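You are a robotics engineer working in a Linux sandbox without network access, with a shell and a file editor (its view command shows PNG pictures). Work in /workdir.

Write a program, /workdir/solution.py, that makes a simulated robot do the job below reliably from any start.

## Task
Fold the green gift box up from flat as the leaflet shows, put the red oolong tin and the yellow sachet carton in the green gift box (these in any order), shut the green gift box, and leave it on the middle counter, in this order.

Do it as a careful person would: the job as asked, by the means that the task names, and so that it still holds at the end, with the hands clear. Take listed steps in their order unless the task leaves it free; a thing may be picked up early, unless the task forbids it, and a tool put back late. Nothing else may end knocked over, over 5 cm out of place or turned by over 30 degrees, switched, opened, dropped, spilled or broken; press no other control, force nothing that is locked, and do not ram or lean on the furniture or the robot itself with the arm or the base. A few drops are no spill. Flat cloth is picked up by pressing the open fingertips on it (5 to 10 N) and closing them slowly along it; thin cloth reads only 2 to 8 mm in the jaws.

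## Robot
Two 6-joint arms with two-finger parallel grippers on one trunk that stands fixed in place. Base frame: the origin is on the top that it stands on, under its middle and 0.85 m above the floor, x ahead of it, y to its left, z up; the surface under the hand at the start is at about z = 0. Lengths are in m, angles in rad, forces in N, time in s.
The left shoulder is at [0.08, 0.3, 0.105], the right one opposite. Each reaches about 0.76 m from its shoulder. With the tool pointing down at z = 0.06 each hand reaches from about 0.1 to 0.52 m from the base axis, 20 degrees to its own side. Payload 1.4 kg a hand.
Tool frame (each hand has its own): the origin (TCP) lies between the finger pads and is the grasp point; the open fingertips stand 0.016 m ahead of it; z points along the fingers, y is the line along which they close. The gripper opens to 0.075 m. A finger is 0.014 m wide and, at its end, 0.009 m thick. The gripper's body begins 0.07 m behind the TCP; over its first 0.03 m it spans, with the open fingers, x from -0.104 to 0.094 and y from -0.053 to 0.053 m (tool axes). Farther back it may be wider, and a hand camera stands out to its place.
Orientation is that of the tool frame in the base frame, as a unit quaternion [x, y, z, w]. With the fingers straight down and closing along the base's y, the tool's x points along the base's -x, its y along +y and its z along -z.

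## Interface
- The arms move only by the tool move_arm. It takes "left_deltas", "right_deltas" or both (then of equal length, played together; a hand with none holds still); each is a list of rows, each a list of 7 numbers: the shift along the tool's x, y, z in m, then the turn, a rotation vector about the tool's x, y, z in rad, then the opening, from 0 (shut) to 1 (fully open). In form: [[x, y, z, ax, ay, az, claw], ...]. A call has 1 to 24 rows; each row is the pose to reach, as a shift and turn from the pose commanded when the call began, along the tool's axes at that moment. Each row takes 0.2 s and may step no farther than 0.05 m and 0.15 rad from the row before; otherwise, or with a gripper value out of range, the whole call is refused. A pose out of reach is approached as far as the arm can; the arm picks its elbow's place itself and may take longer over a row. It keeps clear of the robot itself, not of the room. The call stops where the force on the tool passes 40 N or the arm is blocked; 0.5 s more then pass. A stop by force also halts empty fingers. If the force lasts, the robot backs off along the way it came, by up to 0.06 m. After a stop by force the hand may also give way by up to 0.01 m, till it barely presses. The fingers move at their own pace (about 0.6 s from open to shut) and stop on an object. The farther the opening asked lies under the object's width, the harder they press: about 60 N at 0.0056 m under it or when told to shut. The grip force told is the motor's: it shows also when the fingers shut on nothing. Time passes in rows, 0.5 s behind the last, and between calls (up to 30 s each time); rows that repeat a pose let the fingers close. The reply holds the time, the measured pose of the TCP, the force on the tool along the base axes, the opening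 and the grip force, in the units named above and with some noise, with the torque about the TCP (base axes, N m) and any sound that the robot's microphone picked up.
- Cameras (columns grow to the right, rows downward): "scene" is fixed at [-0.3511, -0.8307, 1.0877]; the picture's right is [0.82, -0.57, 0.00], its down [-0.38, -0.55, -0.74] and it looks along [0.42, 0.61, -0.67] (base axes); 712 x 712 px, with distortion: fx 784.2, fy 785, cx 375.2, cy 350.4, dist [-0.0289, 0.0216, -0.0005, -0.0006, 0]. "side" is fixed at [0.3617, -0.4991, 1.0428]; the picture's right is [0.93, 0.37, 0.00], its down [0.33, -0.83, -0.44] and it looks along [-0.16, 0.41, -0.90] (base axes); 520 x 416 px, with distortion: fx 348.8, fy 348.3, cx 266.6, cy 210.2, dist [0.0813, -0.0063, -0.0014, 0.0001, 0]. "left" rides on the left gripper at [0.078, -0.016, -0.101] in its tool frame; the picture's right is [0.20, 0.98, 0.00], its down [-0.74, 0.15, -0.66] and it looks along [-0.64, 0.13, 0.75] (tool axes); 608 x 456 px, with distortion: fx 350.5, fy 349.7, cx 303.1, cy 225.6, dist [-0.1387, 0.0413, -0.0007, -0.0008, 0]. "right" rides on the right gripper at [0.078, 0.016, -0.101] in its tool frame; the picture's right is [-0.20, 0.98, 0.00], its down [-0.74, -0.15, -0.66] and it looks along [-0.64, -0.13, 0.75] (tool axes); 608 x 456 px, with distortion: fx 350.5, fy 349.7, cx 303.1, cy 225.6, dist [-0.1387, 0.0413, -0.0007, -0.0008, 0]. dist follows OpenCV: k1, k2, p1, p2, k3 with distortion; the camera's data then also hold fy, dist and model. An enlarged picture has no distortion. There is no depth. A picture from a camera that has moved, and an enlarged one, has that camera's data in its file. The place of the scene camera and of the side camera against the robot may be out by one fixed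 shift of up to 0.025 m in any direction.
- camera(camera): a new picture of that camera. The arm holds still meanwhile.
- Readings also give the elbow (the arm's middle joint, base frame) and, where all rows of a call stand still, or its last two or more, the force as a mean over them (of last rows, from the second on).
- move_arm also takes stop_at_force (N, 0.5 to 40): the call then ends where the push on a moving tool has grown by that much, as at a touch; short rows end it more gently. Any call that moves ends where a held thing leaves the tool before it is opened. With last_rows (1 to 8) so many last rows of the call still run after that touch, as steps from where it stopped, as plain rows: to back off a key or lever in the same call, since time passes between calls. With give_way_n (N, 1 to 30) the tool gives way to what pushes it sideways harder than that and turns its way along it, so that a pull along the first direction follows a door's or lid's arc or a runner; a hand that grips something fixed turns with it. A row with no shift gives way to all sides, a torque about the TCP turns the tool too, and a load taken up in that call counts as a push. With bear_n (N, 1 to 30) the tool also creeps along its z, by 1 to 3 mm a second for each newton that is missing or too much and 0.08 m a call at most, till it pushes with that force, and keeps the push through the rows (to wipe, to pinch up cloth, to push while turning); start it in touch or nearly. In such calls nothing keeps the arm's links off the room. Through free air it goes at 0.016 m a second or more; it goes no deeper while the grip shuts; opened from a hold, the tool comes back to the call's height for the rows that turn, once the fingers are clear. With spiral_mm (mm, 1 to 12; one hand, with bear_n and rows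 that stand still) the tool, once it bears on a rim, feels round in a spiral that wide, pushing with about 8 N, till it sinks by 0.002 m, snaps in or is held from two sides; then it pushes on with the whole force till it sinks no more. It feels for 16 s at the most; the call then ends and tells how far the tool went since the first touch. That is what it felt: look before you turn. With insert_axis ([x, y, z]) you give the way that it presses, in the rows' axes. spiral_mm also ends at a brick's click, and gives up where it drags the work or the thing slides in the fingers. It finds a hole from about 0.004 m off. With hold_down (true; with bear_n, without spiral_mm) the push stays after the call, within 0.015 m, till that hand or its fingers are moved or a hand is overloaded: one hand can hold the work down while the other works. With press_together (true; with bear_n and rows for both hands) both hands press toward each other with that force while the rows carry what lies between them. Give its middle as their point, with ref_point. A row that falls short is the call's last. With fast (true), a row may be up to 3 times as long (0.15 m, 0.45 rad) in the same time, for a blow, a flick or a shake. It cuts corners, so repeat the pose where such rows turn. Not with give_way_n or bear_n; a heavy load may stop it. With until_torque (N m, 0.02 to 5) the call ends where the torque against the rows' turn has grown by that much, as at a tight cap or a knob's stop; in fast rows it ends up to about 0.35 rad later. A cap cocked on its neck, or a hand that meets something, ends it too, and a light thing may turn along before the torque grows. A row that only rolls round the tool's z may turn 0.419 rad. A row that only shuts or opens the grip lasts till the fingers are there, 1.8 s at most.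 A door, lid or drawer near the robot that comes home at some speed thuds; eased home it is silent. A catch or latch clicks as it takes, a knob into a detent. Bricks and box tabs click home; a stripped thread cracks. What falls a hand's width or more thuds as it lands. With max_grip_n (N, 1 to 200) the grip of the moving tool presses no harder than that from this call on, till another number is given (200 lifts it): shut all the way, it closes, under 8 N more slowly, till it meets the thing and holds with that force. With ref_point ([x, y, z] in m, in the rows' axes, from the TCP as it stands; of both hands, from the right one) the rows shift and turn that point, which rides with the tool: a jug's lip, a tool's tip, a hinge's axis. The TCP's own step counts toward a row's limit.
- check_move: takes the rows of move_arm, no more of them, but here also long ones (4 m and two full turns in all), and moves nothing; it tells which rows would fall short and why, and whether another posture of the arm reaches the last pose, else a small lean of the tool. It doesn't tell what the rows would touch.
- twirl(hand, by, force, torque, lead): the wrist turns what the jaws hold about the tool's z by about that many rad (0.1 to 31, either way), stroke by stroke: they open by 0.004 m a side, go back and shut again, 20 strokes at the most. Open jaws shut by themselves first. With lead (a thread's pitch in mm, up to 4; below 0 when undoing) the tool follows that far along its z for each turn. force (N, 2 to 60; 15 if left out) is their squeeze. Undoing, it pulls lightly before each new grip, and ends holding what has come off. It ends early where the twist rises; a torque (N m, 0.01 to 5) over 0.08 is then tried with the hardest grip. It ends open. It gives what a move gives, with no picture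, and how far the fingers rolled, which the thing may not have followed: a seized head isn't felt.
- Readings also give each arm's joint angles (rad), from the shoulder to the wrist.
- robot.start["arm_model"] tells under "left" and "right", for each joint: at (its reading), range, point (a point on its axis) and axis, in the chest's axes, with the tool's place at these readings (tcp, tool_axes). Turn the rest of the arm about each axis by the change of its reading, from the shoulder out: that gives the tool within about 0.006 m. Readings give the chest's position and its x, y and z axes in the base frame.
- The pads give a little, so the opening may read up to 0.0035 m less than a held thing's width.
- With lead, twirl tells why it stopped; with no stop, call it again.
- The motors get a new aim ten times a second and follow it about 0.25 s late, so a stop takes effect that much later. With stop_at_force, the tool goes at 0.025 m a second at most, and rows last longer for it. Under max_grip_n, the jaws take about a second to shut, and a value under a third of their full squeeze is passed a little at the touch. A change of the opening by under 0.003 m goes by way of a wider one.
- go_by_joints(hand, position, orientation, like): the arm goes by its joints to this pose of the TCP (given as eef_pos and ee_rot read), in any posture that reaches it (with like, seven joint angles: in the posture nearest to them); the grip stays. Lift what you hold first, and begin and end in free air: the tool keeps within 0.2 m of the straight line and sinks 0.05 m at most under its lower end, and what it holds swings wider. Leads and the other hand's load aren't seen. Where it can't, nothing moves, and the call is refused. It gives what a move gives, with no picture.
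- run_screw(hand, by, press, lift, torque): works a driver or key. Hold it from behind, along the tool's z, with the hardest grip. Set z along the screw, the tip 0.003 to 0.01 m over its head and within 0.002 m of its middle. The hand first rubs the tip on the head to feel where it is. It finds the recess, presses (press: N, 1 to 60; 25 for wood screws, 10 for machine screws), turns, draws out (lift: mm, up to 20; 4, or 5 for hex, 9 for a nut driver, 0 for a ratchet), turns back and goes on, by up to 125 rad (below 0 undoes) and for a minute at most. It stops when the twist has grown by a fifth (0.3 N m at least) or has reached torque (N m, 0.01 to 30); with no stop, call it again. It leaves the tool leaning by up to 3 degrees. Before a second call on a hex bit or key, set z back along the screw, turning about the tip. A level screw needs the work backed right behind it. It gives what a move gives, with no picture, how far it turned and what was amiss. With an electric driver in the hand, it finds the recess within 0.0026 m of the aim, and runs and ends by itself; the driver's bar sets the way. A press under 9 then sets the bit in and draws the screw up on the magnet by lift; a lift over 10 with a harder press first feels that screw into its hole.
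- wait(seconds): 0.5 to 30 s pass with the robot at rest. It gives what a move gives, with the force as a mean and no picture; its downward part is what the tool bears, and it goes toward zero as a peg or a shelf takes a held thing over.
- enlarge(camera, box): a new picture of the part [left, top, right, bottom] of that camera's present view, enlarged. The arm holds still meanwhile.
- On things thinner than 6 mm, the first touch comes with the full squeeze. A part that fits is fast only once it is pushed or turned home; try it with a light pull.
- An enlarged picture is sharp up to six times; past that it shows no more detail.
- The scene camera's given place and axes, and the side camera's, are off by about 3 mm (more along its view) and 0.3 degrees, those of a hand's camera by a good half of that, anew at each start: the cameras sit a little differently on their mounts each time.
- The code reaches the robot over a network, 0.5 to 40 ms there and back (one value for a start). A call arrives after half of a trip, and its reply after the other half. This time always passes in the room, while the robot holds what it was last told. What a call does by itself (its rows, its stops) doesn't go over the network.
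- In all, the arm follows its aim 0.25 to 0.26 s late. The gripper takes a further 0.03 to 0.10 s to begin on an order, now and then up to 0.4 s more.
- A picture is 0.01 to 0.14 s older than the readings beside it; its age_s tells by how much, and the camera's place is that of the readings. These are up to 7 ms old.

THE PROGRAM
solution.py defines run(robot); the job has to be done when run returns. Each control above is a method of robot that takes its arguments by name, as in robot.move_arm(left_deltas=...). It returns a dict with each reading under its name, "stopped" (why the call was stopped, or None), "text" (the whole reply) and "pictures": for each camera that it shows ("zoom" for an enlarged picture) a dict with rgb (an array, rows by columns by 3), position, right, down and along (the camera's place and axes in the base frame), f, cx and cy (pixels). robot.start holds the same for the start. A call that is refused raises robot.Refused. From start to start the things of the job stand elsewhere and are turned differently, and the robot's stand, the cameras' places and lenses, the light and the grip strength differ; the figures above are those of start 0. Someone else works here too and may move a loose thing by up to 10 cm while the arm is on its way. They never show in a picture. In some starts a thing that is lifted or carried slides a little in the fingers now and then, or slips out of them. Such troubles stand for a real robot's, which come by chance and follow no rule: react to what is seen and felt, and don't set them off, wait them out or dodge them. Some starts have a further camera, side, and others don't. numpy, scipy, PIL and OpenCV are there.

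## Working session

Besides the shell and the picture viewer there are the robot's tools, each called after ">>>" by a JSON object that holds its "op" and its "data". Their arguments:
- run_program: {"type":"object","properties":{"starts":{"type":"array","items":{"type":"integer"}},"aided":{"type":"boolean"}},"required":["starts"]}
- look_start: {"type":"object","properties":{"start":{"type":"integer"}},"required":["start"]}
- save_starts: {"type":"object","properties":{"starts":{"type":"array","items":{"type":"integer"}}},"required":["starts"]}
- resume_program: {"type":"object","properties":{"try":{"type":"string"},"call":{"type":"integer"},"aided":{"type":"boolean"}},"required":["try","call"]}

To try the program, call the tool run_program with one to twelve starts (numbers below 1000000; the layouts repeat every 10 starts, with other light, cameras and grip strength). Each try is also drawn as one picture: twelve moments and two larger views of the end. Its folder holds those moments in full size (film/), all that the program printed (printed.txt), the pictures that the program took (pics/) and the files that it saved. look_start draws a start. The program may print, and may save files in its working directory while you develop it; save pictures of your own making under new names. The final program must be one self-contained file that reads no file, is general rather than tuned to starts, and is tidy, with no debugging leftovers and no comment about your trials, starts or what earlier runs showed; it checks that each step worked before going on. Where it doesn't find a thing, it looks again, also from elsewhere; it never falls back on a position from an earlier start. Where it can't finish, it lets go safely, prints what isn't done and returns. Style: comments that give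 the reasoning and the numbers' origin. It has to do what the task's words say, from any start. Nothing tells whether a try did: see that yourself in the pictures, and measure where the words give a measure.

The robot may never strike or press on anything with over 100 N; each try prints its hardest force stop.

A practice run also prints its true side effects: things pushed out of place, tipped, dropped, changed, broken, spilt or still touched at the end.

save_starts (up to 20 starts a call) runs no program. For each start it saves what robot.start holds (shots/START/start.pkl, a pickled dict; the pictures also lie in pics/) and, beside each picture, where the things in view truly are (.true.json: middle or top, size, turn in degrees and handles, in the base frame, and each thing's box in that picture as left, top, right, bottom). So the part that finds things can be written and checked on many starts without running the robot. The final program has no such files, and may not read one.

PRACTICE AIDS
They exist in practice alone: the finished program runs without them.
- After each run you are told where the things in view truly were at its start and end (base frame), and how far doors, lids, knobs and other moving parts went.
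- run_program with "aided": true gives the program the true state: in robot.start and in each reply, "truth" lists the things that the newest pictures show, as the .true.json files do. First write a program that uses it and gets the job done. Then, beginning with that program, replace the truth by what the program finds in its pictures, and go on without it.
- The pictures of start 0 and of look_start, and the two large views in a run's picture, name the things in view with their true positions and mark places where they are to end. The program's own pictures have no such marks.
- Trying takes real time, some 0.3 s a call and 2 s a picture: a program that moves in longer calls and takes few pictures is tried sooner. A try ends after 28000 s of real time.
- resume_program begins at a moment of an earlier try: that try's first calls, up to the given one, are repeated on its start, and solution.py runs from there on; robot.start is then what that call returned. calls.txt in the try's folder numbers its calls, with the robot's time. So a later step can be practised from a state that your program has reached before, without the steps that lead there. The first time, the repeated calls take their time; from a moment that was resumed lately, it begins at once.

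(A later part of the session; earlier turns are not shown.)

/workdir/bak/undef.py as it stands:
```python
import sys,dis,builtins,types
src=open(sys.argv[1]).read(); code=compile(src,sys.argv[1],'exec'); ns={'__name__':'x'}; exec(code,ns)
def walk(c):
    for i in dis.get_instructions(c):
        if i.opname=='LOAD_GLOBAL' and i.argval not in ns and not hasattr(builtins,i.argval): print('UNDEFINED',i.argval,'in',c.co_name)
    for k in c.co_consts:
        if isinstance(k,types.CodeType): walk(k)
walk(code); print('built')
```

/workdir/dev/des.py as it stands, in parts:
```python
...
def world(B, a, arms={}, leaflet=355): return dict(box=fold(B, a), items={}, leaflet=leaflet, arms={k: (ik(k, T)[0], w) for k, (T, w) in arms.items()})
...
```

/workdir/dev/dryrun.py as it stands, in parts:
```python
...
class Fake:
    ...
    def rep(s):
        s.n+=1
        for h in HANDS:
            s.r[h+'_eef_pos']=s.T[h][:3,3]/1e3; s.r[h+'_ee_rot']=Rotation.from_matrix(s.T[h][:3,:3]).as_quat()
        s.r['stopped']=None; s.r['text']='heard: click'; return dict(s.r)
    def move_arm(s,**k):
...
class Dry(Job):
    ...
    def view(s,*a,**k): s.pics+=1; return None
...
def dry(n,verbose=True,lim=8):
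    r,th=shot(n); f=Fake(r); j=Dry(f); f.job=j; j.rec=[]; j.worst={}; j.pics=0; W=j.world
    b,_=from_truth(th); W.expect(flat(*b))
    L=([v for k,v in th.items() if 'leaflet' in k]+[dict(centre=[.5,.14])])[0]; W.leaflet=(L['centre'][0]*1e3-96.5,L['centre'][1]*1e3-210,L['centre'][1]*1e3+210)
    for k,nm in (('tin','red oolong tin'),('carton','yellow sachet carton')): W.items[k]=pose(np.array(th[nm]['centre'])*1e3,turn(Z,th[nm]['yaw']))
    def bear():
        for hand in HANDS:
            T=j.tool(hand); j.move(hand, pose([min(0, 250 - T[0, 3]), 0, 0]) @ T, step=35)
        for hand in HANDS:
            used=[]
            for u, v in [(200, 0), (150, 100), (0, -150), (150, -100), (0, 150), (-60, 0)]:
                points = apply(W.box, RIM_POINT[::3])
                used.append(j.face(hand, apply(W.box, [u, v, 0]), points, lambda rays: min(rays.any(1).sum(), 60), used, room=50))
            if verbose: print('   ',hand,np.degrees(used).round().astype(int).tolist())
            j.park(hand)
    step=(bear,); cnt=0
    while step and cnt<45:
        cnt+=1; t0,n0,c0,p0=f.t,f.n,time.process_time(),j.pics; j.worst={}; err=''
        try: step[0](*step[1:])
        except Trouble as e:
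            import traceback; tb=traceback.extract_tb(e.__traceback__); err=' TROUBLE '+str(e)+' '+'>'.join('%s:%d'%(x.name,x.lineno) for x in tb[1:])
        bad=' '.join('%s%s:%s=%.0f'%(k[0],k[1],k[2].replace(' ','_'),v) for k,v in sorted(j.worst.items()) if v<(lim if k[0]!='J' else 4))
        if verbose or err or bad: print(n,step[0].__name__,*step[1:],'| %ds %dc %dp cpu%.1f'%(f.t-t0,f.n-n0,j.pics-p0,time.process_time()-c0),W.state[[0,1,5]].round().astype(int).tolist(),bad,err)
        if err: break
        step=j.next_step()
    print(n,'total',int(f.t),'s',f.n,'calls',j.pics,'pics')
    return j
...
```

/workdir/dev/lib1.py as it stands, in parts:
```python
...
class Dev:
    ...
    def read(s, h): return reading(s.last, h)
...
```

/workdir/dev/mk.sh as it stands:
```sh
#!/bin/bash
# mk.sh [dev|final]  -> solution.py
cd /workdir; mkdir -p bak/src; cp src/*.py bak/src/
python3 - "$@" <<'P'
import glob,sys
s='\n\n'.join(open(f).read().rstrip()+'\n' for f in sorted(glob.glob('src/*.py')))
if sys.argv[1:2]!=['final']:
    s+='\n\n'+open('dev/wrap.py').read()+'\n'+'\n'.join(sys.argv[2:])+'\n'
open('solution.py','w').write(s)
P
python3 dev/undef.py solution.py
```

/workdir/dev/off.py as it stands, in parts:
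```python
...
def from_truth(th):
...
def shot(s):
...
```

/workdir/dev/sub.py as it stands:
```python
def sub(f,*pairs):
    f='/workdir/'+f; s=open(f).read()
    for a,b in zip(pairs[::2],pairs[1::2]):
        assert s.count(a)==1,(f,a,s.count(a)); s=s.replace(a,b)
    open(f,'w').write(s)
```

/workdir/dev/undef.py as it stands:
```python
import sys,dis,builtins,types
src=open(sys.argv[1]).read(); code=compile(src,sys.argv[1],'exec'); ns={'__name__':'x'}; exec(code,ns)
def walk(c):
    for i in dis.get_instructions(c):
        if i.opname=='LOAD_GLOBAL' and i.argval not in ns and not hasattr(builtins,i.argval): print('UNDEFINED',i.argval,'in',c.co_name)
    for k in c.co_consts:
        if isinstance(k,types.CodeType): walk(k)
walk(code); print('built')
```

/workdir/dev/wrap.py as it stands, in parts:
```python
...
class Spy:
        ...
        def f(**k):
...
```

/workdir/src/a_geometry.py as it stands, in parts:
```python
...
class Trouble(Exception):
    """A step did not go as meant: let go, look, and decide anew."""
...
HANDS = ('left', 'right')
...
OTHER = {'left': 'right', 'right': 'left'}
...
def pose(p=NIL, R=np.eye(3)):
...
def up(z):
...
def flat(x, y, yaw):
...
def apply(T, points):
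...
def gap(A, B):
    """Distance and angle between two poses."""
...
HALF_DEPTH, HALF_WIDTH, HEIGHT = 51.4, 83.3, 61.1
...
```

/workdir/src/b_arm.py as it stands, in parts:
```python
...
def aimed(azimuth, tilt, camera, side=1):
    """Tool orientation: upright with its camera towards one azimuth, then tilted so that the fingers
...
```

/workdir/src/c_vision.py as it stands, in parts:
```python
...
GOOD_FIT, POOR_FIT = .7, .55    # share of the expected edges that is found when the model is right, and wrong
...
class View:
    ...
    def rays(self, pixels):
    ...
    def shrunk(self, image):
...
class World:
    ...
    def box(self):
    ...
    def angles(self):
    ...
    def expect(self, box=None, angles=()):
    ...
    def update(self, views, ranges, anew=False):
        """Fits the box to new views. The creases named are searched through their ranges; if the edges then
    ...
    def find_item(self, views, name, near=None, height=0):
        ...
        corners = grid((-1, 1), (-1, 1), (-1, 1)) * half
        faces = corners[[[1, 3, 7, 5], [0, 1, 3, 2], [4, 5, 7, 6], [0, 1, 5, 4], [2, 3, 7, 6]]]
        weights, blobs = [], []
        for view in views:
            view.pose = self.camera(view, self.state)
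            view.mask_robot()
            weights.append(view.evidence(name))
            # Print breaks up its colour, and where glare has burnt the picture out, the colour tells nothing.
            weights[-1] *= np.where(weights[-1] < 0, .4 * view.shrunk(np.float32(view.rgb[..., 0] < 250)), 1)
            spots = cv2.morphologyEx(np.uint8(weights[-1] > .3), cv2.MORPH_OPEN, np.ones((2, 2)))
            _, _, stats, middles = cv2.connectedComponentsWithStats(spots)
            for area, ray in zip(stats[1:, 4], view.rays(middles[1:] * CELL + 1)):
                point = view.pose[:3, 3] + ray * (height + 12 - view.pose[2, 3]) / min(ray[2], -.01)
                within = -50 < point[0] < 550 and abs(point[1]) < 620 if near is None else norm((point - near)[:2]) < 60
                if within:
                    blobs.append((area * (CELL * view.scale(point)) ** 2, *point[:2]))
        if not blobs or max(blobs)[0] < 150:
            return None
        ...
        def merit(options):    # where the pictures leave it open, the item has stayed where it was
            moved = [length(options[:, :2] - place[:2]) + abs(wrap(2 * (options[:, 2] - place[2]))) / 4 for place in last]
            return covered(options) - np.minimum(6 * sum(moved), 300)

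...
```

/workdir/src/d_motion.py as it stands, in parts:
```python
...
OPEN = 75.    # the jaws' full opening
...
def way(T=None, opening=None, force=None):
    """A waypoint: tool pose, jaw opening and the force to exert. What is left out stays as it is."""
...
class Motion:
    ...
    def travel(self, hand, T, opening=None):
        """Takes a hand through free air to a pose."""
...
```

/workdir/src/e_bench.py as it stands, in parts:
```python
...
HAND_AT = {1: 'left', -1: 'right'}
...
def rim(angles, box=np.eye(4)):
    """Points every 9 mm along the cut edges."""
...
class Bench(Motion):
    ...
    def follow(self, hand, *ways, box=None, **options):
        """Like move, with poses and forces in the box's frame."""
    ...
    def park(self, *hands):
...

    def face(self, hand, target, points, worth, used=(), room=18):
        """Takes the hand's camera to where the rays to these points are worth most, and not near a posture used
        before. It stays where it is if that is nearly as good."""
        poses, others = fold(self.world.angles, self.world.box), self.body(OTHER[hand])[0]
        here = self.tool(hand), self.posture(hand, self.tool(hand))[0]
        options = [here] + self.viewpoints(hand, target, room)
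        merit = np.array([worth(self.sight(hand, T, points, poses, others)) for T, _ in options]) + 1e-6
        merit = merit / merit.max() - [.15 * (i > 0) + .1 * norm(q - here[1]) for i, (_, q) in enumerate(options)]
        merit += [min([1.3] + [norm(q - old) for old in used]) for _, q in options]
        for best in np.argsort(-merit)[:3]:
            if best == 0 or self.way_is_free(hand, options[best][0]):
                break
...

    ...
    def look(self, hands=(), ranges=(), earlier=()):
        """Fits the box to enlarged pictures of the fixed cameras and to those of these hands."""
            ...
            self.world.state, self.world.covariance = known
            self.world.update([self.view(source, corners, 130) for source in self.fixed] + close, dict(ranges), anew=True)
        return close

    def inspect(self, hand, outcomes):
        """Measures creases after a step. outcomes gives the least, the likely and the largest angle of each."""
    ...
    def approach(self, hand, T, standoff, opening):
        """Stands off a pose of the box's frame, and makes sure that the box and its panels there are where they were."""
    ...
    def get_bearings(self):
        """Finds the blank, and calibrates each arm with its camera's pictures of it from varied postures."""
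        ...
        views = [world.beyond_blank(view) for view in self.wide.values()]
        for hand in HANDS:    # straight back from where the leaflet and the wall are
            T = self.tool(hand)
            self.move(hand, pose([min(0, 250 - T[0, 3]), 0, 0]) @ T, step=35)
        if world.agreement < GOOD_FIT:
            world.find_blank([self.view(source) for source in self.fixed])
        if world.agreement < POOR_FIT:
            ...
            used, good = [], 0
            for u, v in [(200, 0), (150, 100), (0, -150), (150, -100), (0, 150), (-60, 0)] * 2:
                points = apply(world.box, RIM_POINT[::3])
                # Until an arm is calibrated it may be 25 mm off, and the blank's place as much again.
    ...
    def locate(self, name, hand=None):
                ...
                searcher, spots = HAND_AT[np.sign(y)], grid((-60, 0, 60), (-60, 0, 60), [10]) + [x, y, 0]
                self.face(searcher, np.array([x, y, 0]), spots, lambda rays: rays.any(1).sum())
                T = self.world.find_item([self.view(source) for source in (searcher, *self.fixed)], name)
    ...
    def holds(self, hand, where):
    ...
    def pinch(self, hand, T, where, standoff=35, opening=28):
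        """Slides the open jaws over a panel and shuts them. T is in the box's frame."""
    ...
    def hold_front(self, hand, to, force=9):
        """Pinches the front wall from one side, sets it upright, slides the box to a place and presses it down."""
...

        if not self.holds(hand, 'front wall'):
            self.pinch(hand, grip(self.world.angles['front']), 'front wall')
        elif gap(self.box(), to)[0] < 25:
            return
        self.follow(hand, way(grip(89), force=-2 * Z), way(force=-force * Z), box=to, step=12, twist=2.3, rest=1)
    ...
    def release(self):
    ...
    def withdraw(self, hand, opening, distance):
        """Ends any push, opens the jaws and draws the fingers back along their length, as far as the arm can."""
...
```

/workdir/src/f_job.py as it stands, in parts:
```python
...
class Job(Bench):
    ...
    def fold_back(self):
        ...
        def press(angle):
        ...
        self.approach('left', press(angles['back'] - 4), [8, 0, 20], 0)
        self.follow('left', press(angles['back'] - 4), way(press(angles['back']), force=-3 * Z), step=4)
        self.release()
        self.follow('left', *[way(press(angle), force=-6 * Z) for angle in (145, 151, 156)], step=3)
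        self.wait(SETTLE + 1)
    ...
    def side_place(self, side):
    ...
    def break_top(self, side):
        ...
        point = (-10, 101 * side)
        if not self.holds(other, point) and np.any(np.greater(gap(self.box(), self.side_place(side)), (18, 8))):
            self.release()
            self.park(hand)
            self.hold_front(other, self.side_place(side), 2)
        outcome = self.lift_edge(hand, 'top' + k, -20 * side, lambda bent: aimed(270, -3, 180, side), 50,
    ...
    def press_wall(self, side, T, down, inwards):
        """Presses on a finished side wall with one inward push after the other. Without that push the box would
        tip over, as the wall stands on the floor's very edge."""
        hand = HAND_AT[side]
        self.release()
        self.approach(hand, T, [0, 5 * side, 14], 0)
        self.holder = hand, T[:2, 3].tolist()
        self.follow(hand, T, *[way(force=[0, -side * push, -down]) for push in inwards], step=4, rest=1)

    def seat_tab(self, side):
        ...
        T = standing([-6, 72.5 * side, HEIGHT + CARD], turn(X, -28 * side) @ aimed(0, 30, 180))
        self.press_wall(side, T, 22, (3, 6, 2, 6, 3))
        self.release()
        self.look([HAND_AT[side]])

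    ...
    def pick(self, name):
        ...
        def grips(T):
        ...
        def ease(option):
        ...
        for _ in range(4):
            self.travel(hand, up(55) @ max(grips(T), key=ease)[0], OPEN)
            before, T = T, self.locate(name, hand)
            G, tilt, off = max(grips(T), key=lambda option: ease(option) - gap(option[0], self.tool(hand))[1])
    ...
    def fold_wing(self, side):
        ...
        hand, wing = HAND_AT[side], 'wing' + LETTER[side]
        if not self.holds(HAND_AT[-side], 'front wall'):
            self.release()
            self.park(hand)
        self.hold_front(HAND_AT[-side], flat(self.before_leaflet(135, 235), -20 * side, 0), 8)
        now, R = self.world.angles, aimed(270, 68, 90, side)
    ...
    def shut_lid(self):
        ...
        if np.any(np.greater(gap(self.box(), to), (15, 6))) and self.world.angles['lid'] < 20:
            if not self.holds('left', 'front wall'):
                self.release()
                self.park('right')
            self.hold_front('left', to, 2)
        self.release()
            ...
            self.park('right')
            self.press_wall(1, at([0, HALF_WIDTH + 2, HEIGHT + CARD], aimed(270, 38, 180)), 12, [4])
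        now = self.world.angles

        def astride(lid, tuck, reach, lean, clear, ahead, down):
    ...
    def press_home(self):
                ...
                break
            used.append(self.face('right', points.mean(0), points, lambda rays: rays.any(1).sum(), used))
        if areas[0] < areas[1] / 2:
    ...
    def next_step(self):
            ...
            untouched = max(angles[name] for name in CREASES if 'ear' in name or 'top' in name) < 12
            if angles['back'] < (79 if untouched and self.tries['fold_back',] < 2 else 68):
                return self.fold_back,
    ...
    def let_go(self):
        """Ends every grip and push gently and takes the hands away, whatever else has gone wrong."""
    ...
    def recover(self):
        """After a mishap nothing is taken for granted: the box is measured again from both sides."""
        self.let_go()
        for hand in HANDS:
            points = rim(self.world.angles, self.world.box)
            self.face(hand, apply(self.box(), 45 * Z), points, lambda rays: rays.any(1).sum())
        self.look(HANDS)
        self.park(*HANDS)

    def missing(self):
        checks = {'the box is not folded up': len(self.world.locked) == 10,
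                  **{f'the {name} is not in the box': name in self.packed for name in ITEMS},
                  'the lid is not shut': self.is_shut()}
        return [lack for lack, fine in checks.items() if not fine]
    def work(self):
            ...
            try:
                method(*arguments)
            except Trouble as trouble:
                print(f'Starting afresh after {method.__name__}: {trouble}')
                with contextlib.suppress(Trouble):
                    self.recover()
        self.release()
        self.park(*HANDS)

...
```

View /tmp/m.png

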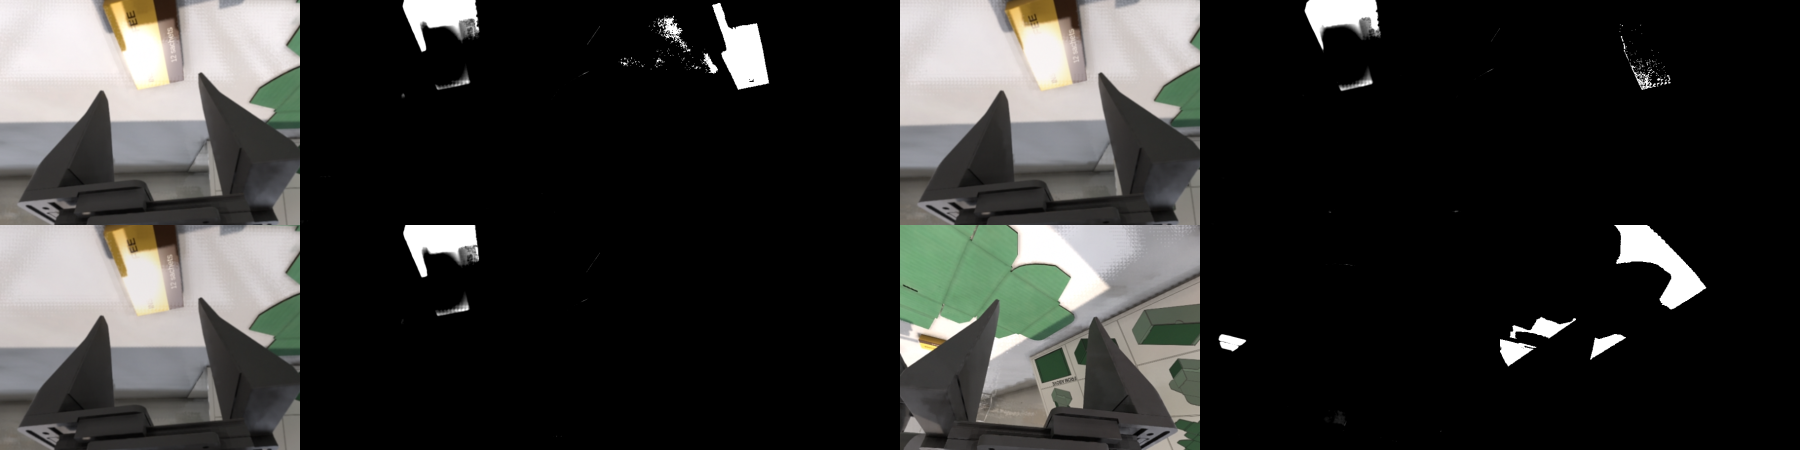

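```bash
cd /workdir; python3 - <<'P'
exec(open('dev/sub.py').read())
sub('src/c_vision.py',
"""            weights[-1] *= np.where(weights[-1] < 0, .4 * view.shrunk(np.float32(view.rgb[..., 0] < 250)), 1)
""","""            red = view.shrunk(view.rgb[..., 0])
            weights[-1] *= np.where(weights[-1] < 0, .4 * (red < .96 * red.max()), 1)
""","np.minimum(6 * sum(moved), 300)","np.minimum(8 * sum(moved), 500)")
P
time OMP_NUM_THREADS=1 python3 dev/itembench.py 089;  OMP_NUM_THREADS=1 python3 dev/itembench.py 085,086,087; OMP_NUM_THREADS=1 python3 dev/itembench.py 085,086,087 noside
```

```text
089_start137 105 carton risc 1 (65, 4) (2, 4)
089_start137 108 carton risc 1 None (12, 6)
089_start137 109 carton risc 1 None (14, 8)
089_start137 111 carton risc 1 None (2, 6)
089_start137 114 carton lesc 1 (13, 4) (33, 4)
089_start137 117 carton risc 1 (68, 8) (8, 0)
089_start137 137 carton risc 1 (60, 0) (5, 6)
089_start137 43 carton risc 1 (62, 2) (3, 6)
089_start137 49 carton risc 1 None (1, 4)
089_start137 52 carton lesc 1 (22, 88) (39, 2)
089_start137 58 carton risc 1 (60, 0) (1, 4)
089_start137 75 carton risc 1 (68, 10) (3, 6)
089_start137 78 carton risc 1 None (3, 6)
089_start137 79 carton risc 1 None (4, 6)
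089_start137 85 carton risc 1 (70, 8) (2, 0)
1 0 52 mean [5.2 2.1 5.1 2.1] p90 [9.  5.9 9.  5.9]
1 1 61 mean [12.   3.   5.5  1.5] p90 [60.  4.  9.  4.]
3 1 14 mean [6.8 2.6 6.8 2.6] p90 [10.7  5.7 10.7  5.7]
085_start100 36 tin scsi 1 (4, 13) (3, 5)
085_start101 37 tin scsi 1 (17, 6) (17, 6)
085_start104 42 tin scsi 1 (12, 15) (10, 3)
085_start107 42 tin scsi 1 (3, 36) (3, 36)
085_start109 34 carton scsi 1 (2, 11) (2, 11)
086_start111 509 carton riscsi 3 (3, 15) (3, 15)
087_start122 553 tin lescsi 3 (6, 14) (6, 14)
087_start123 33 tin scsi 1 (14, 12) (8, 2)
087_start124 45 carton scsi 1 (5, 11) (5, 9)
087_start125 33 carton scsi 1 (11, 11) (11, 11)
087_start129 553 tin lescsi 3 (1, 13) (1, 13)
1 0 140 mean [6.2 2.8 6.  2.6] p90 [12.  7. 12.  6.]
1 1 114 mean [6.1 1.  6.1 1. ] p90 [11.   2.  11.7  2. ]
3 1 38 mean [7.1 3.6 7.1 3.6] p90 [12.3  8.  12.3  8. ]
085_start100 36 tin sc 1 (4, 13) (4, 9)
085_start101 37 tin sc 1 (17, 6) (12, 2)
085_start101 37 carton sc 1 (16, 1) (18, 1)
085_start104 42 tin sc 1 (12, 15) (7, 5)
085_start106 36 tin sc 1 (2, 7) None
085_start106 508 tin sc 1 (8, 1) None
085_start106 529 tin lesc 3 (6, 1) (9, 11)
085_start107 42 tin sc 1 (3, 36) None
085_start108 35 carton sc 1 (6, 4) (3, 12)
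085_start109 34 carton sc 1 (2, 11) None
085_start109 60 carton sc 1 (4, 1) None
086_start111 34 tin sc 1 (12, 0) (20, 0)
086_start111 34 carton sc 1 (13, 1) (18, 1)
086_start111 509 carton risc 3 (3, 15) (10, 1)
086_start112 38 carton sc 1 (1, 3) (26, 87)
086_start114 41 carton sc 1 (2, 1) None
086_start114 44 carton sc 1 (1, 1) None
086_start119 36 carton sc 1 (8, 9) None
086_start119 58 carton sc 1 (9, 1) None
087_start122 553 tin lesc 3 (6, 14) (7, 0)
087_start123 33 tin sc 1 (14, 12) (10, 0)
087_start123 546 tin lesc 3 (15, 6) (17, 6)
087_start124 42 tin sc 1 (5, 5) (12, 17)
087_start124 45 carton sc 1 (5, 11) (7, 7)
087_start124 49 carton risc 1 (6, 3) (3, 11)
087_start125 33 carton sc 1 (11, 11) (3, 1)
087_start129 553 tin lesc 3 (1, 13) (6, 1)
1 0 131 mean [6.3 2.5 6.7 3. ] p90 [12.  6. 12.  6.]
1 1 114 mean [6.1 1.  6.1 1. ] p90 [11.  2. 12.  2.]
3 1 38 mean [7.1 3.6 7.5 2.8] p90 [12.3  8.  12.3  6. ]
real	0m20.048s
user	0m32.953s
sys	0m3.248s
```

```bash
cd /workdir; python3 - <<'P'
exec(open('dev/sub.py').read())
sub('src/f_job.py',
"""            self.travel(hand, up(55) @ max(grips(T), key=ease)[0], OPEN)
""","""            G = max(grips(T), key=ease)[0]    # from 25 mm towards the camera, the whole item is in the picture
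            self.travel(hand, max((up(55) @ G @ pose(shift * X) for shift in (25, 0)),
                                  key=lambda above: min(self.ease(hand, above, OPEN), 10)), OPEN)
""",
# fold_back
"""        self.follow('left', press(angles['back'] - 4), way(press(angles['back']), force=-3 * Z), step=4)
        self.release()
""","""        # The finger must bear on the wall before the ear is let go: on a wall that has sprung up it would slip.
        self.follow('left', press(angles['back'] - 4), way(press(angles['back'] + 3), force=-5 * Z), step=4, rest=1)
        self.release()
""",
"(79 if untouched and self.tries['fold_back',] < 2 else 68)","(84 if untouched and self.tries['fold_back',] < 2 else 68)",
# holder housekeeping
"""        if not self.holds(other, point) and np.any(np.greater(gap(self.box(), self.side_place(side)), (18, 8))):
            self.release()
            self.park(hand)
            self.hold_front""","""        if not self.holds(other, point) and np.any(np.greater(gap(self.box(), self.side_place(side)), (18, 8))):
            self.hold_front""",
"""        if not self.holds(HAND_AT[-side], 'front wall'):
            self.release()
            self.park(hand)
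        self.hold_front(HAND_AT[-side], flat(""","""        self.hold_front(HAND_AT[-side], flat(""",
"""            if not self.holds('left', 'front wall'):
                self.release()
                self.park('right')
            self.hold_front('left', to, 2)""","""            self.hold_front('left', to, 2)""")
P
grep -n "hold_front" src/*.py; python3 dev/dryrun.py 0 | cut -c1-220
```

```text
src/e_bench.py:248:    def hold_front(self, hand, to, force=9):
src/f_job.py:259:            self.hold_front(other, self.side_place(side), 2)
src/f_job.py:267:        self.hold_front(HAND_AT[-side], self.side_place(side))
src/f_job.py:293:        self.hold_front(HAND_AT[-side], self.side_place(side))
src/f_job.py:330:        self.hold_front(HAND_AT[-side], self.side_place(side))
src/f_job.py:344:        self.hold_front(HAND_AT[-side], self.side_place(side))
src/f_job.py:520:        self.hold_front(HAND_AT[-side], flat(self.before_leaflet(135, 235), -20 * side, 0), 8)
src/f_job.py:553:            self.hold_front('left', to, 2)
    left [[-18, -2, 104, 74, 17, 72], [-22, -16, 123, 73, -4, -82], [-65, -12, 128, 45, 26, 51], [-55, 13, 95, 69, 1, 5], [-55, 13, 95, 69, 1, 5], [-55, 13, 95, 69, 1, 5]]
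    right [[57, -2, 113, 37, -2, -2], [69, 38, 52, 73, 2, 9], [72, 1, 110, 65, -18, -77], [81, -18, 125, 52, 24, 47], [70, 40, 57, 62, -24, -45], [69, 25, 78, 71, -32, -79]]
0 bear | 58s 18c 0p cpu5.1 [97, 134, -6] Wl:leaflet=7 
0 set_aside carton | 20s 10c 0p cpu1.4 [97, 134, -6] Wr:carton=-5 
0 lift_tuck | 30s 15c 9p cpu3.0 [97, 134, -6] Tr:other_arm=8 
0 lift_tuck | 15s 7c 6p cpu0.5 [97, 134, -6]  
0 raise_lid | 45s 19c 11p cpu2.7 [213, 40, -28]  
0 lift_front | 32s 15c 9p cpu1.8 [213, 40, -28]  
0 lift_front | 27s 9c 6p cpu0.7 [213, 40, -28]  
0 fold_back | 48s 18c 11p cpu2.7 [255, 58, 2] Tr:robot=-6 Wr:lid=-6 Wr:robot=-11 Wr:tuck=-15 Wr:wingR=-10 
0 break_top 1 | 42s 20c 14p cpu2.7 [242, -35, 0] Wl:other_arm=7 Wr:front=7 Wr:lid=7 Wr:other_arm=-5 Wr:other_hand=3 
0 fold_ear 1 back | 31s 13c 11p cpu4.1 [242, -35, 0] Tr:box=7 Wl:innerL=-0 Wl:wingL=6 Wr:front=7 Wr:lid=7 
0 fold_ear 1 front | 15s 6c 6p cpu1.1 [242, -35, 0]  
0 raise_side 1 | 27s 11c 6p cpu1.5 [242, -35, 0] Tl:box=-4 Wl:tuck=7 Wl:wingL=-5 
0 roll_side 1 | 21s 11c 6p cpu1.3 [242, -35, 0] Tl:box=1 Wl:innerL=-11 Wl:other_arm=-5 Wl:other_hand=5 Wl:tuck=-9 
0 break_top -1 | 46s 21c 14p cpu3.9 [242, 35, 0] Wl:front=7 Wl:lid=7 Wr:other_arm=7 
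0 fold_ear -1 back | 32s 13c 11p cpu3.1 [242, 35, 0] Tl:box=3 Wl:front=7 Wl:lid=7 Wr:innerR=-0 Wr:wingR=6 
0 fold_ear -1 front | 17s 6c 6p cpu1.2 [242, 35, 0]  
0 raise_side -1 | 29s 12c 6p cpu1.7 [242, 35, 0] Tr:box=-4 Wr:tuck=7 Wr:wingR=-5 
0 roll_side -1 | 29s 13c 6p cpu2.2 [242, 35, 0] Tr:box=1 Wr:innerR=-11 Wr:tuck=-9 
0 pack carton | 30s 13c 5p cpu2.9 [242, 35, 0] Wr:carton=-5 
0 pack tin | 27s 11c 5p cpu2.5 [242, 35, 0] Wl:tin=-5 
0 fold_wing 1 | 41s 16c 11p cpu2.1 [235, -20, 0] Wl:wingL=-4 
0 fold_wing 1 | 22s 10c 6p cpu0.6 [235, -20, 0]  
0 fold_wing 1 | 22s 10c 6p cpu0.6 [235, -20, 0]  
0 fold_wing 1 | 22s 10c 6p cpu0.6 [235, -20, 0]  
0 fold_wing 1 | 22s 10c 6p cpu0.5 [235, -20, 0]  
0 fold_wing 1 | 22s 10c 6p cpu0.6 [235, -20, 0]  
0 fold_wing 1 | 22s 10c 6p cpu0.5 [235, -20, 0]  
0 fold_wing 1 | 22s 10c 6p cpu0.6 [235, -20, 0]  
0 fold_wing 1 | 22s 10c 6p cpu0.6 [235, -20, 0]  
0 fold_wing 1 | 22s 10c 6p cpu0.6 [235, -20, 0]  
0 fold_wing 1 | 22s 10c 6p cpu0.6 [235, -20, 0]  
0 fold_wing 1 | 22s 10c 6p cpu0.7 [235, -20, 0]  
0 fold_wing 1 | 22s 10c 6p cpu0.7 [235, -20, 0]  
0 fold_wing 1 | 22s 10c 6p cpu0.7 [235, -20, 0]  
0 fold_wing 1 | 22s 10c 6p cpu0.7 [235, -20, 0]  
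0 fold_wing 1 | 22s 10c 6p cpu0.7 [235, -20, 0]  
0 fold_wing 1 | 22s 10c 6p cpu0.7 [235, -20, 0]  
0 fold_wing 1 | 22s 10c 6p cpu0.4 [235, -20, 0]  
0 fold_wing 1 | 22s 10c 6p cpu0.5 [235, -20, 0]  
0 fold_wing 1 | 22s 10c 6p cpu0.5 [235, -20, 0]  
0 fold_wing 1 | 22s 10c 6p cpu0.5 [235, -20, 0]  
0 fold_wing 1 | 22s 10c 6p cpu0.6 [235, -20, 0]  
0 fold_wing 1 | 22s 10c 6p cpu0.6 [235, -20, 0]  
0 fold_wing 1 | 22s 10c 6p cpu0.6 [235, -20, 0]  
0 fold_wing 1 | 22s 10c 6p cpu0.7 [235, -20, 0]  
0 total 1209 s 517 calls 303 pics
```

```bash
cd /workdir; python3 - <<'P'
exec(open('dev/sub.py').read())
sub('src/e_bench.py',
"""        if not self.holds(hand, 'front wall'):
            self.pinch(hand, grip""","""        if not self.holds(hand, 'front wall'):
            self.release()
            self.park(OTHER[hand])
            self.pinch(hand, grip""",
"""            self.world.update([self.view(source, corners, 130) for source in self.fixed] + close, dict(ranges), anew=True)
""","""            self.world.update([self.view(source, corners, 130) for source in self.fixed] + close, dict(ranges), anew=True)
            if self.world.agreement < POOR_FIT and not close:    # or an arm hides it, and a closer look must tell
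                self.world.state, self.world.covariance = known
""")
sub('src/f_job.py',
"""        hand = HAND_AT[side]
        self.release()
        self.approach(hand, T, [0, 5 * side, 14], 0)
        self.holder = hand, T[:2, 3].tolist()
        self.follow(hand, T, *[way(force=[0, -side * push, -down]) for push in inwards], step=4, rest=1)
""","""        self.approach(HAND_AT[side], T, [0, 5 * side, 14], 0)
        self.follow(HAND_AT[side], T, *[way(force=[0, -side * push, -down]) for push in inwards], step=4, rest=1)
""",
"""        self.press_wall(side, T, 22, (3, 6, 2, 6, 3))
        self.release()
""","""        self.hold_front(HAND_AT[-side], self.side_place(side))
        self.press_wall(side, T, 22, (3, 6, 2, 6, 3))
        self.withdraw(HAND_AT[side], 0, 22)
""",
"""aimed(270, 38, 180)), 12, [4])
""","""aimed(270, 38, 180)), 12, [4])
            self.holder = 'left', (0, HALF_WIDTH)
""",
"""        self.let_go()
        for hand in HANDS:
            points = rim(self.world.angles, self.world.box)
            self.face(hand, apply(self.box(), 45 * Z), points, lambda rays: rays.any(1).sum())
        self.look(HANDS)
        self.park(*HANDS)
""","""        self.let_go()
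        used = {hand: [] for hand in HANDS}
        for _ in range(4):
            for hand in HANDS:
                with contextlib.suppress(Trouble):
                    used[hand].append(self.face(hand, apply(self.box(), 45 * Z), rim(self.world.angles, self.world.box), used=used[hand]))
            self.look(HANDS)
            if self.world.agreement > POOR_FIT:
                return self.park_if_possible()
        raise Trouble('the box is no longer to be recognised')
""",
"""        for hand in HANDS:
            with contextlib.suppress(Trouble):
                self.park(hand)

    def recover""","""        self.park_if_possible()

    def park_if_possible(self):
        for hand in HANDS:
            with contextlib.suppress(Trouble):
                self.park(hand)

    def recover""",
"""                method(*arguments)
            except Trouble as trouble:
                print(f'Starting afresh after {method.__name__}: {trouble}')
                with contextlib.suppress(Trouble):
                    self.recover()
""","""                method(*arguments)
                if self.world.agreement < POOR_FIT:
                    raise Trouble('the box does not look as it should')
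            except Trouble as trouble:
                print(f'Starting afresh after {method.__name__}: {trouble}')
                self.recover()
""")
s=open('src/f_job.py').read()
s=s.replace("spots, lambda rays: rays.any(1).sum())","spots)").replace("points, lambda rays: rays.any(1).sum(), used))","points, used=used))")
open('src/f_job.py','w').write(s)
sub('src/e_bench.py',"def face(self, hand, target, points, worth, used=(), room=18):","def face(self, hand, target, points, worth=lambda rays: rays.any(1).sum(), used=(), room=18):",
"spots, lambda rays: rays.any(1).sum())","spots)",
'''"""Takes the hand's camera to where the rays to these points are worth most, and not near a posture used
        before. It stays where it is if that is nearly as good."""''','''"""Takes the hand's camera to where the rays to these points are worth most (by default: where it sees most
        of them), and not near a posture used before. It stays where it is if that is nearly as good."""''')
sub('dev/dryrun.py',"""    def bear():
""","""    def bear():
        keep=W.leaflet; W.leaflet=rim({}, W.box)[:, 0].max(), -600, 600
""","used, room=50))","used, room=50 if len(used)<2 else 28))","""            j.park(hand)
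    step""","""            j.park(hand)
        W.leaflet=keep
    step""","        try: step[0](*step[1:])","        j.tries[(step[0].__name__,*step[1:])]+=1\n        try: step[0](*step[1:])",
"s.r['text']='heard: click'","s.r['text']='heard: click' if s.job.tries['seat_tab',s.job.rolled] and any(f.function=='seat_tab' for f in __import__('inspect').stack(0)) else ''")
P
grep -n "rays.any" src/*.py; for n in 0 8; do python3 dev/dryrun.py $n | grep -E "left|right|bear|seat|total|TROUBLE|set_aside|pack"| cut -c1-220; done
```

```text
src/e_bench.py:94:    def face(self, hand, target, points, worth=lambda rays: rays.any(1).sum(), used=(), room=18):
src/e_bench.py:141:                return sum(np.sqrt(shows[group].sum()) for group in groups) + .25 * np.sqrt(rays.any(1).sum())
src/e_bench.py:178:                              lambda rays: min(rays.any(1).sum(), 60), used, room=50 if good < 2 else 28)
    left [[-18, -2, 104, 74, 17, 72], [-22, -16, 123, 73, -4, -82], [-79, -18, 117, 64, 4, 10], [-80, -27, 130, 55, -23, -45], [-80, -27, 130, 55, -23, -45], [-97, -21, 126, 75, 5, 83]]
    right [[57, -2, 113, 37, -2, -2], [69, 38, 52, 73, 2, 9], [72, 1, 110, 65, -18, -77], [81, -18, 125, 52, 24, 47], [70, 40, 57, 62, -24, -45], [81, 10, 107, 37, -20, -35]]
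0 bear | 64s 20c 0p cpu4.8 [97, 134, -6] Wl:leaflet=-28 Wr:leaflet=-28 
0 set_aside carton | 21s 10c 0p cpu0.9 [97, 134, -6] Wr:carton=-5 
0 seat_tab 1 | 8s 4c 6p cpu0.2 [242, -35, 0]  
0 seat_tab -1 | 22s 10c 11p cpu1.5 [242, 35, 0]  
0 pack carton | 37s 15c 5p cpu3.4 [242, 35, 0] Wr:carton=-5 
0 pack tin | 27s 11c 5p cpu2.0 [242, 35, 0] Wl:tin=-5 
0 total 891 s 372 calls 224 pics
    left [[-6, -26, 121, 75, 15, 53], [-6, -26, 121, 75, 15, 53], [-76, -21, 119, 65, 5, 13], [-72, -14, 113, 75, -17, -72], [-72, -14, 113, 75, -17, -72], [-87, -21, 127, 75, 19, 94]]
    right [[60, 35, 56, 74, -9, -29], [69, 26, 79, 45, -11, -18], [61, -13, 129, 47, -27, -54], [66, -16, 125, 39, 3, 5], [80, 36, 63, 56, -21, -36], [73, 22, 83, 67, -32, -74]]
8 bear | 50s 17c 0p cpu4.4 [64, 150, 10] Wr:leaflet=-43 
8 set_aside carton | 22s 11c 0p cpu1.1 [64, 150, 10] Wr:carton=-5 
8 seat_tab 1 | 8s 4c 6p cpu0.3 [220, -35, 0]  
8 seat_tab -1 | 25s 11c 11p cpu1.9 [220, 35, 0]  
8 pack carton | 37s 14c 5p cpu4.0 [220, 35, 0] Wr:carton=-5 
8 pack tin | 27s 12c 5p cpu2.3 [220, 35, 0] Wl:tin=-5 
8 total 913 s 378 calls 230 pics
```

```bash
cd /workdir; python3 - <<'P'
exec(open('dev/sub.py').read())
sub('src/e_bench.py',"""            for u, v in [(200, 0), (150, 100), (0, -150), (150, -100), (0, 150), (-60, 0)] * 2:
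""","""            for i, (u, v) in enumerate([(200, 0), (150, 100), (0, -150), (150, -100), (0, 150), (-60, 0)] * 2):
""","room=50 if good < 2 else 28)","room=max(50 - 10 * good - 2 * i, 28))")
P
cat > dev/drycal.py <<'P'
exec(open('/workdir/dev/dryrun.py').read().split("if __name__")[0])
for n in range(10):
  for dx in (-20,15):
    r,th=shot(n); f=Fake(r); j=Dry(f); f.job=j; j.rec=[]; j.worst={}; j.pics=0; W=j.world
    b,_=from_truth(th); b[0]+=dx; W.expect(flat(*b)); W.agreement=1
    W.find_blank=lambda v:None; W.beyond_blank=lambda v:None; W.find_leaflet=lambda v:None; W.find_item=lambda *a:None
    c=[]; W.calibrate=lambda v: c.append(1) or True
    pk=j.park; cnt=[]
    j.park=lambda h:(cnt.append(len(c)),pk(h))
    try: j.get_bearings()
    except Trouble as e: print(e)
    print(n,dx,round(W.leaflet[0]),cnt,int(f.t),flush=True)
P
OMP_NUM_THREADS=1 python3 dev/drycal.py
```

```text
0 -20 346 [6, 12] 68
0 15 381 [6, 12] 58
1 -20 380 [6, 12] 61
1 15 415 [6, 12] 55
2 -20 362 [6, 12] 66
2 15 397 [6, 12] 48
3 -20 382 [6, 12] 63
3 15 417 [6, 12] 52
4 -20 355 [6, 12] 46
4 15 390 [6, 12] 49
5 -20 387 [6, 12] 47
5 15 422 [6, 12] 52
6 -20 371 [6, 12] 68
6 15 406 [6, 12] 58
7 -20 343 [6, 12] 60
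7 15 378 [6, 12] 62
8 -20 313 [6, 12] 67
8 15 348 [6, 12] 60
9 -20 382 [6, 12] 67
9 15 417 [6, 12] 64
```

```bash
cd /workdir; dev/mk.sh dev "MAX_TROUBLES=3; MAX_TIME=1700; NOSIDE=True; STOP_AT='fold_ear|pack'"
```

```text
built
```

>>> {"op": "resume_program", "data": {"try": "089_start135", "call": 182, "aided": true}}

```text
start 135: the program ran to its end; ended at 621 s after 150 calls; force stops 0; side effects: gift box left side is still touched; picture: runs/090_start135/film.png
truly, at the start (base frame, m): green gift box middle [0.139, 0.029, 0.002], turned -93.0 degrees; red oolong tin middle [0.27, 0.369, 0.009], turned 16.0 degrees; green gift box inside top [0.143, 0.029, 0.003], turned -93.0 degrees; yellow sachet carton middle [0.25, -0.222, 0.009], turned -67.0 degrees; middle counter top [0.23, 0.02, 0.0], turned -90.0 degrees; gift box leaflet middle [0.502, 0.092, 0.133], turned -90.0 degrees; green gift box left lid wing middle [0.307, 0.114, 0.002], turned to 0.0 degrees (shut 90.0, open 0.0); green gift box left back ear middle [0.225, 0.127, 0.002], turned to 0.0 degrees (shut 90.0, open 0.0); green gift box right lid wing middle [0.296, -0.074, 0.002], turned to 0.0 degrees (shut 90.0, open 0.0); green gift box left inner wall middle [0.149, 0.21, 0.002], turned to -0.0 degrees (shut 90.0, open 0.0); green gift box left wall top middle [0.147, 0.177, 0.002], turned to -0.0 degrees (shut 90.0, open 0.0); green gift box tuck flap middle [0.377, 0.016, 0.002], turned to -0.0 degrees (shut 90.0, open 0.0); green gift box right back ear middle [0.213, -0.078, 0.002], turned to 0.0 degrees (shut 90.0, open 0.0); green gift box lid middle [0.301, 0.02, 0.002], turned to -0.0 degrees (shut 90.0, open 0.0); green gift box left outer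 wall middle [0.145, 0.143, 0.002], turned to -0.0 degrees (shut 90.0, open 0.0); green gift box right inner wall middle [0.128, -0.151, 0.002], turned to -0.0 degrees (shut 90.0, open 0.0)
truly, at the end (base frame, m): green gift box middle [0.246, -0.04, 0.002], turned -90.0 degrees; red oolong tin middle [0.27, 0.369, 0.009], turned 16.0 degrees; yellow sachet carton middle [0.261, -0.405, 0.009], turned 0.0 degrees; middle counter top [0.23, 0.02, 0.0], turned -90.0 degrees; green gift box left outer wall middle [0.246, 0.074, 0.002], turned to 0.1 degrees (shut 90.0, open 0.0); green gift box left front ear middle [0.189, 0.062, 0.03], turned to -5.3 degrees (shut 90.0, open 0.0); green gift box left wall top middle [0.246, 0.108, 0.002], turned to 6.2 degrees (shut 90.0, open 0.0); green gift box left back ear middle [0.304, 0.062, 0.03], turned to -11.6 degrees (shut 90.0, open 0.0); green gift box left inner wall middle [0.246, 0.138, 0.014], turned to 17.5 degrees (shut 90.0, open 0.0); green gift box front wall middle [0.19, -0.04, 0.032], turned to 82.7 degrees (shut 90.0, open 0.0); green gift box back wall middle [0.299, -0.04, 0.032], turned to 86.2 degrees (shut 90.0, open 0.0); green gift box left lid wing middle [0.304, 0.054, 0.112], turned to 0.2 degrees (shut 90.0, open 0.0); green gift box lid middle [0.304, -0.04, 0.112], turned to 0.6 degrees (shut 90.0, open 0.0); green gift box tuck flap middle [0.287, -0.04, 0.18], turned to 50.5 degrees (shut 90.0, open 0.0); green gift box right front ear middle [0.188, -0.142, 0.03], turned to -5.7 degrees (shut 90.0, open 0.0); green gift box right back ear middle [0.303, -0.142, 0.031], turned to -11.6 degrees (shut 90.0, open 0.0)
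truly, parts that move: green gift box left lid wing turns from 90 (shut) to 0 (open) degrees: 0 at the start, 0 to 0.2 on the way, 0.2 at the end; green gift box left back ear turns from 90 (shut) to 0 (open) degrees: 0 at the start, -27.8 to 0.1 on the way, -11.6 at the end; green gift box right lid wing turns from 90 (shut) to 0 (open) degrees: 0 at the start, -9.1 to 3.6 on the way, 0.1 at the end; green gift box left inner wall turns from 90 (shut) to 0 (open) degrees: -0 at the start, -0.1 to 40.9 on the way, 17.5 at the end; green gift box left wall top turns from 90 (shut) to 0 (open) degrees: -0 at the start, -0 to 19.9 on the way, 6.2 at the end; green gift box tuck flap turns from 90 (shut) to 0 (open) degrees: -0 at the start, -0 to 90.8 on the way, 50.5 at the end; green gift box right back ear turns from 90 (shut) to 0 (open) degrees: 0 at the start, -27.8 to 0.3 on the way, -11.6 at the end; green gift box lid turns from 90 (shut) to 0 (open) degrees: -0 at the start, -3.6 to 11.6 on the way, 0.6 at the end
resumed 089_start135 182 miss 0.0017
halt fold_ear 1 back
8 steps; last break_t1@298 break_t1@313 fold_ear1B@332 missing 4 cpu 39 MB 211
```

>>> {"op": "resume_program", "data": {"try": "089_start138", "call": 464, "aided": true}}

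```text
start 138: the program ran to its end; ended at 932 s after 37 calls; force stops 0; side effects: gift box front is still touched; picture: runs/091_start138/film.png
truly, at the start (base frame, m): green gift box middle [0.064, 0.15, 0.002], turned -80.0 degrees; red oolong tin middle [0.26, 0.398, 0.009], turned 19.0 degrees; green gift box inside top [0.068, 0.15, 0.003], turned -80.0 degrees; yellow sachet carton middle [0.242, -0.176, 0.009], turned 88.0 degrees; middle counter top [0.18, 0.07, 0.0], turned -90.0 degrees; green gift box left lid wing middle [0.208, 0.27, 0.002], turned to 0.0 degrees (shut 90.0, open 0.0); green gift box tuck flap middle [0.3, 0.19, 0.002], turned to -0.0 degrees (shut 90.0, open 0.0); green gift box lid middle [0.224, 0.177, 0.002], turned to -0.0 degrees (shut 90.0, open 0.0); green gift box left back ear middle [0.126, 0.264, 0.002], turned to 0.0 degrees (shut 90.0, open 0.0); gift box leaflet middle [0.451, 0.119, 0.133], turned -91.0 degrees; green gift box back wall middle [0.145, 0.163, 0.002], turned to -0.0 degrees (shut 90.0, open 0.0); green gift box right lid wing middle [0.24, 0.084, 0.002], turned to 0.0 degrees (shut 90.0, open 0.0); green gift box left outer wall middle [0.045, 0.262, 0.002], turned to -0.0 degrees (shut 90.0, open 0.0); green gift box left wall top middle [0.039, 0.295, 0.002], turned to -0.0 degrees (shut 90.0, open 0.0); green gift box left inner wall middle [0.034, 0.328, 0.002], turned to -0.0 degrees (shut 90.0, open 0.0); green gift box right back ear middle [0.161, 0.062, 0.002], turned to 0.0 degrees (shut 90.0, open 0.0)
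truly, at the end (base frame, m): green gift box middle [0.229, 0.039, 0.002], turned -89.0 degrees; red oolong tin middle [0.26, 0.398, 0.009], turned 19.0 degrees; green gift box inside top [0.233, 0.039, 0.003], turned -89.0 degrees; yellow sachet carton middle [0.262, -0.403, 0.009], turned -1.0 degrees; middle counter top [0.18, 0.07, 0.0], turned -90.0 degrees; green gift box right wall top middle [0.23, -0.041, 0.062], turned to 92.6 degrees (shut 90.0, open 0.0); green gift box front wall middle [0.176, 0.038, 0.032], turned to 87.2 degrees (shut 90.0, open 0.0); green gift box left front ear middle [0.198, 0.119, 0.032], turned to 89.4 degrees (shut 90.0, open 0.0); green gift box right front ear middle [0.2, -0.041, 0.032], turned to 89.4 degrees (shut 90.0, open 0.0); green gift box left inner wall middle [0.228, 0.116, 0.034], turned to 96.4 degrees (shut 90.0, open 0.0); green gift box left wall top middle [0.228, 0.119, 0.063], turned to 82.9 degrees (shut 90.0, open 0.0); green gift box right outer wall middle [0.23, -0.044, 0.032], turned to 89.5 degrees (shut 90.0, open 0.0); green gift box right inner wall middle [0.23, -0.037, 0.033], turned to 86.8 degrees (shut 90.0, open 0.0); green gift box left outer wall middle [0.228, 0.123, 0.032], turned to 89.5 degrees (shut 90.0, open 0.0); green gift box right back ear middle [0.262, -0.041, 0.033], turned to 89.4 degrees (shut 90.0, open 0.0); green gift box right lid wing middle [0.292, -0.054, 0.112], turned to 0.8 degrees (shut 90.0, open 0.0)
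truly, parts that move: green gift box left lid wing turns from 90 (shut) to 0 (open) degrees: 0 at the start, -0.2 to 4.5 on the way, 1.1 at the end; green gift box tuck flap turns from 90 (shut) to 0 (open) degrees: -0 at the start, -0 to 89.5 on the way, 41.7 at the end; green gift box lid turns from 90 (shut) to 0 (open) degrees: -0 at the start, -1.7 to 11.4 on the way, 0 at the end; green gift box left back ear turns from 90 (shut) to 0 (open) degrees: 0 at the start, -29.5 to 137.3 on the way, 89.4 at the end; green gift box back wall turns from 90 (shut) to 0 (open) degrees: -0 at the start, -0 to 148.9 on the way, 84.3 at the end; green gift box right lid wing turns from 90 (shut) to 0 (open) degrees: 0 at the start, -4.2 to 0.8 on the way, 0.8 at the end; green gift box left outer wall turns from 90 (shut) to 0 (open) degrees: -0 at the start, -0.1 to 90 on the way, 89.5 at the end; green gift box left wall top turns from 90 (shut) to 0 (open) degrees: -0 at the start, -0 to 98.2 on the way, 82.9 at the end
resumed 089_start138 464 miss 0.0024
halt pack carton
4 steps; last seat_tab-1@483 seat_tab-1@492 packcarton@501 missing 3 cpu 9 MB 195
```

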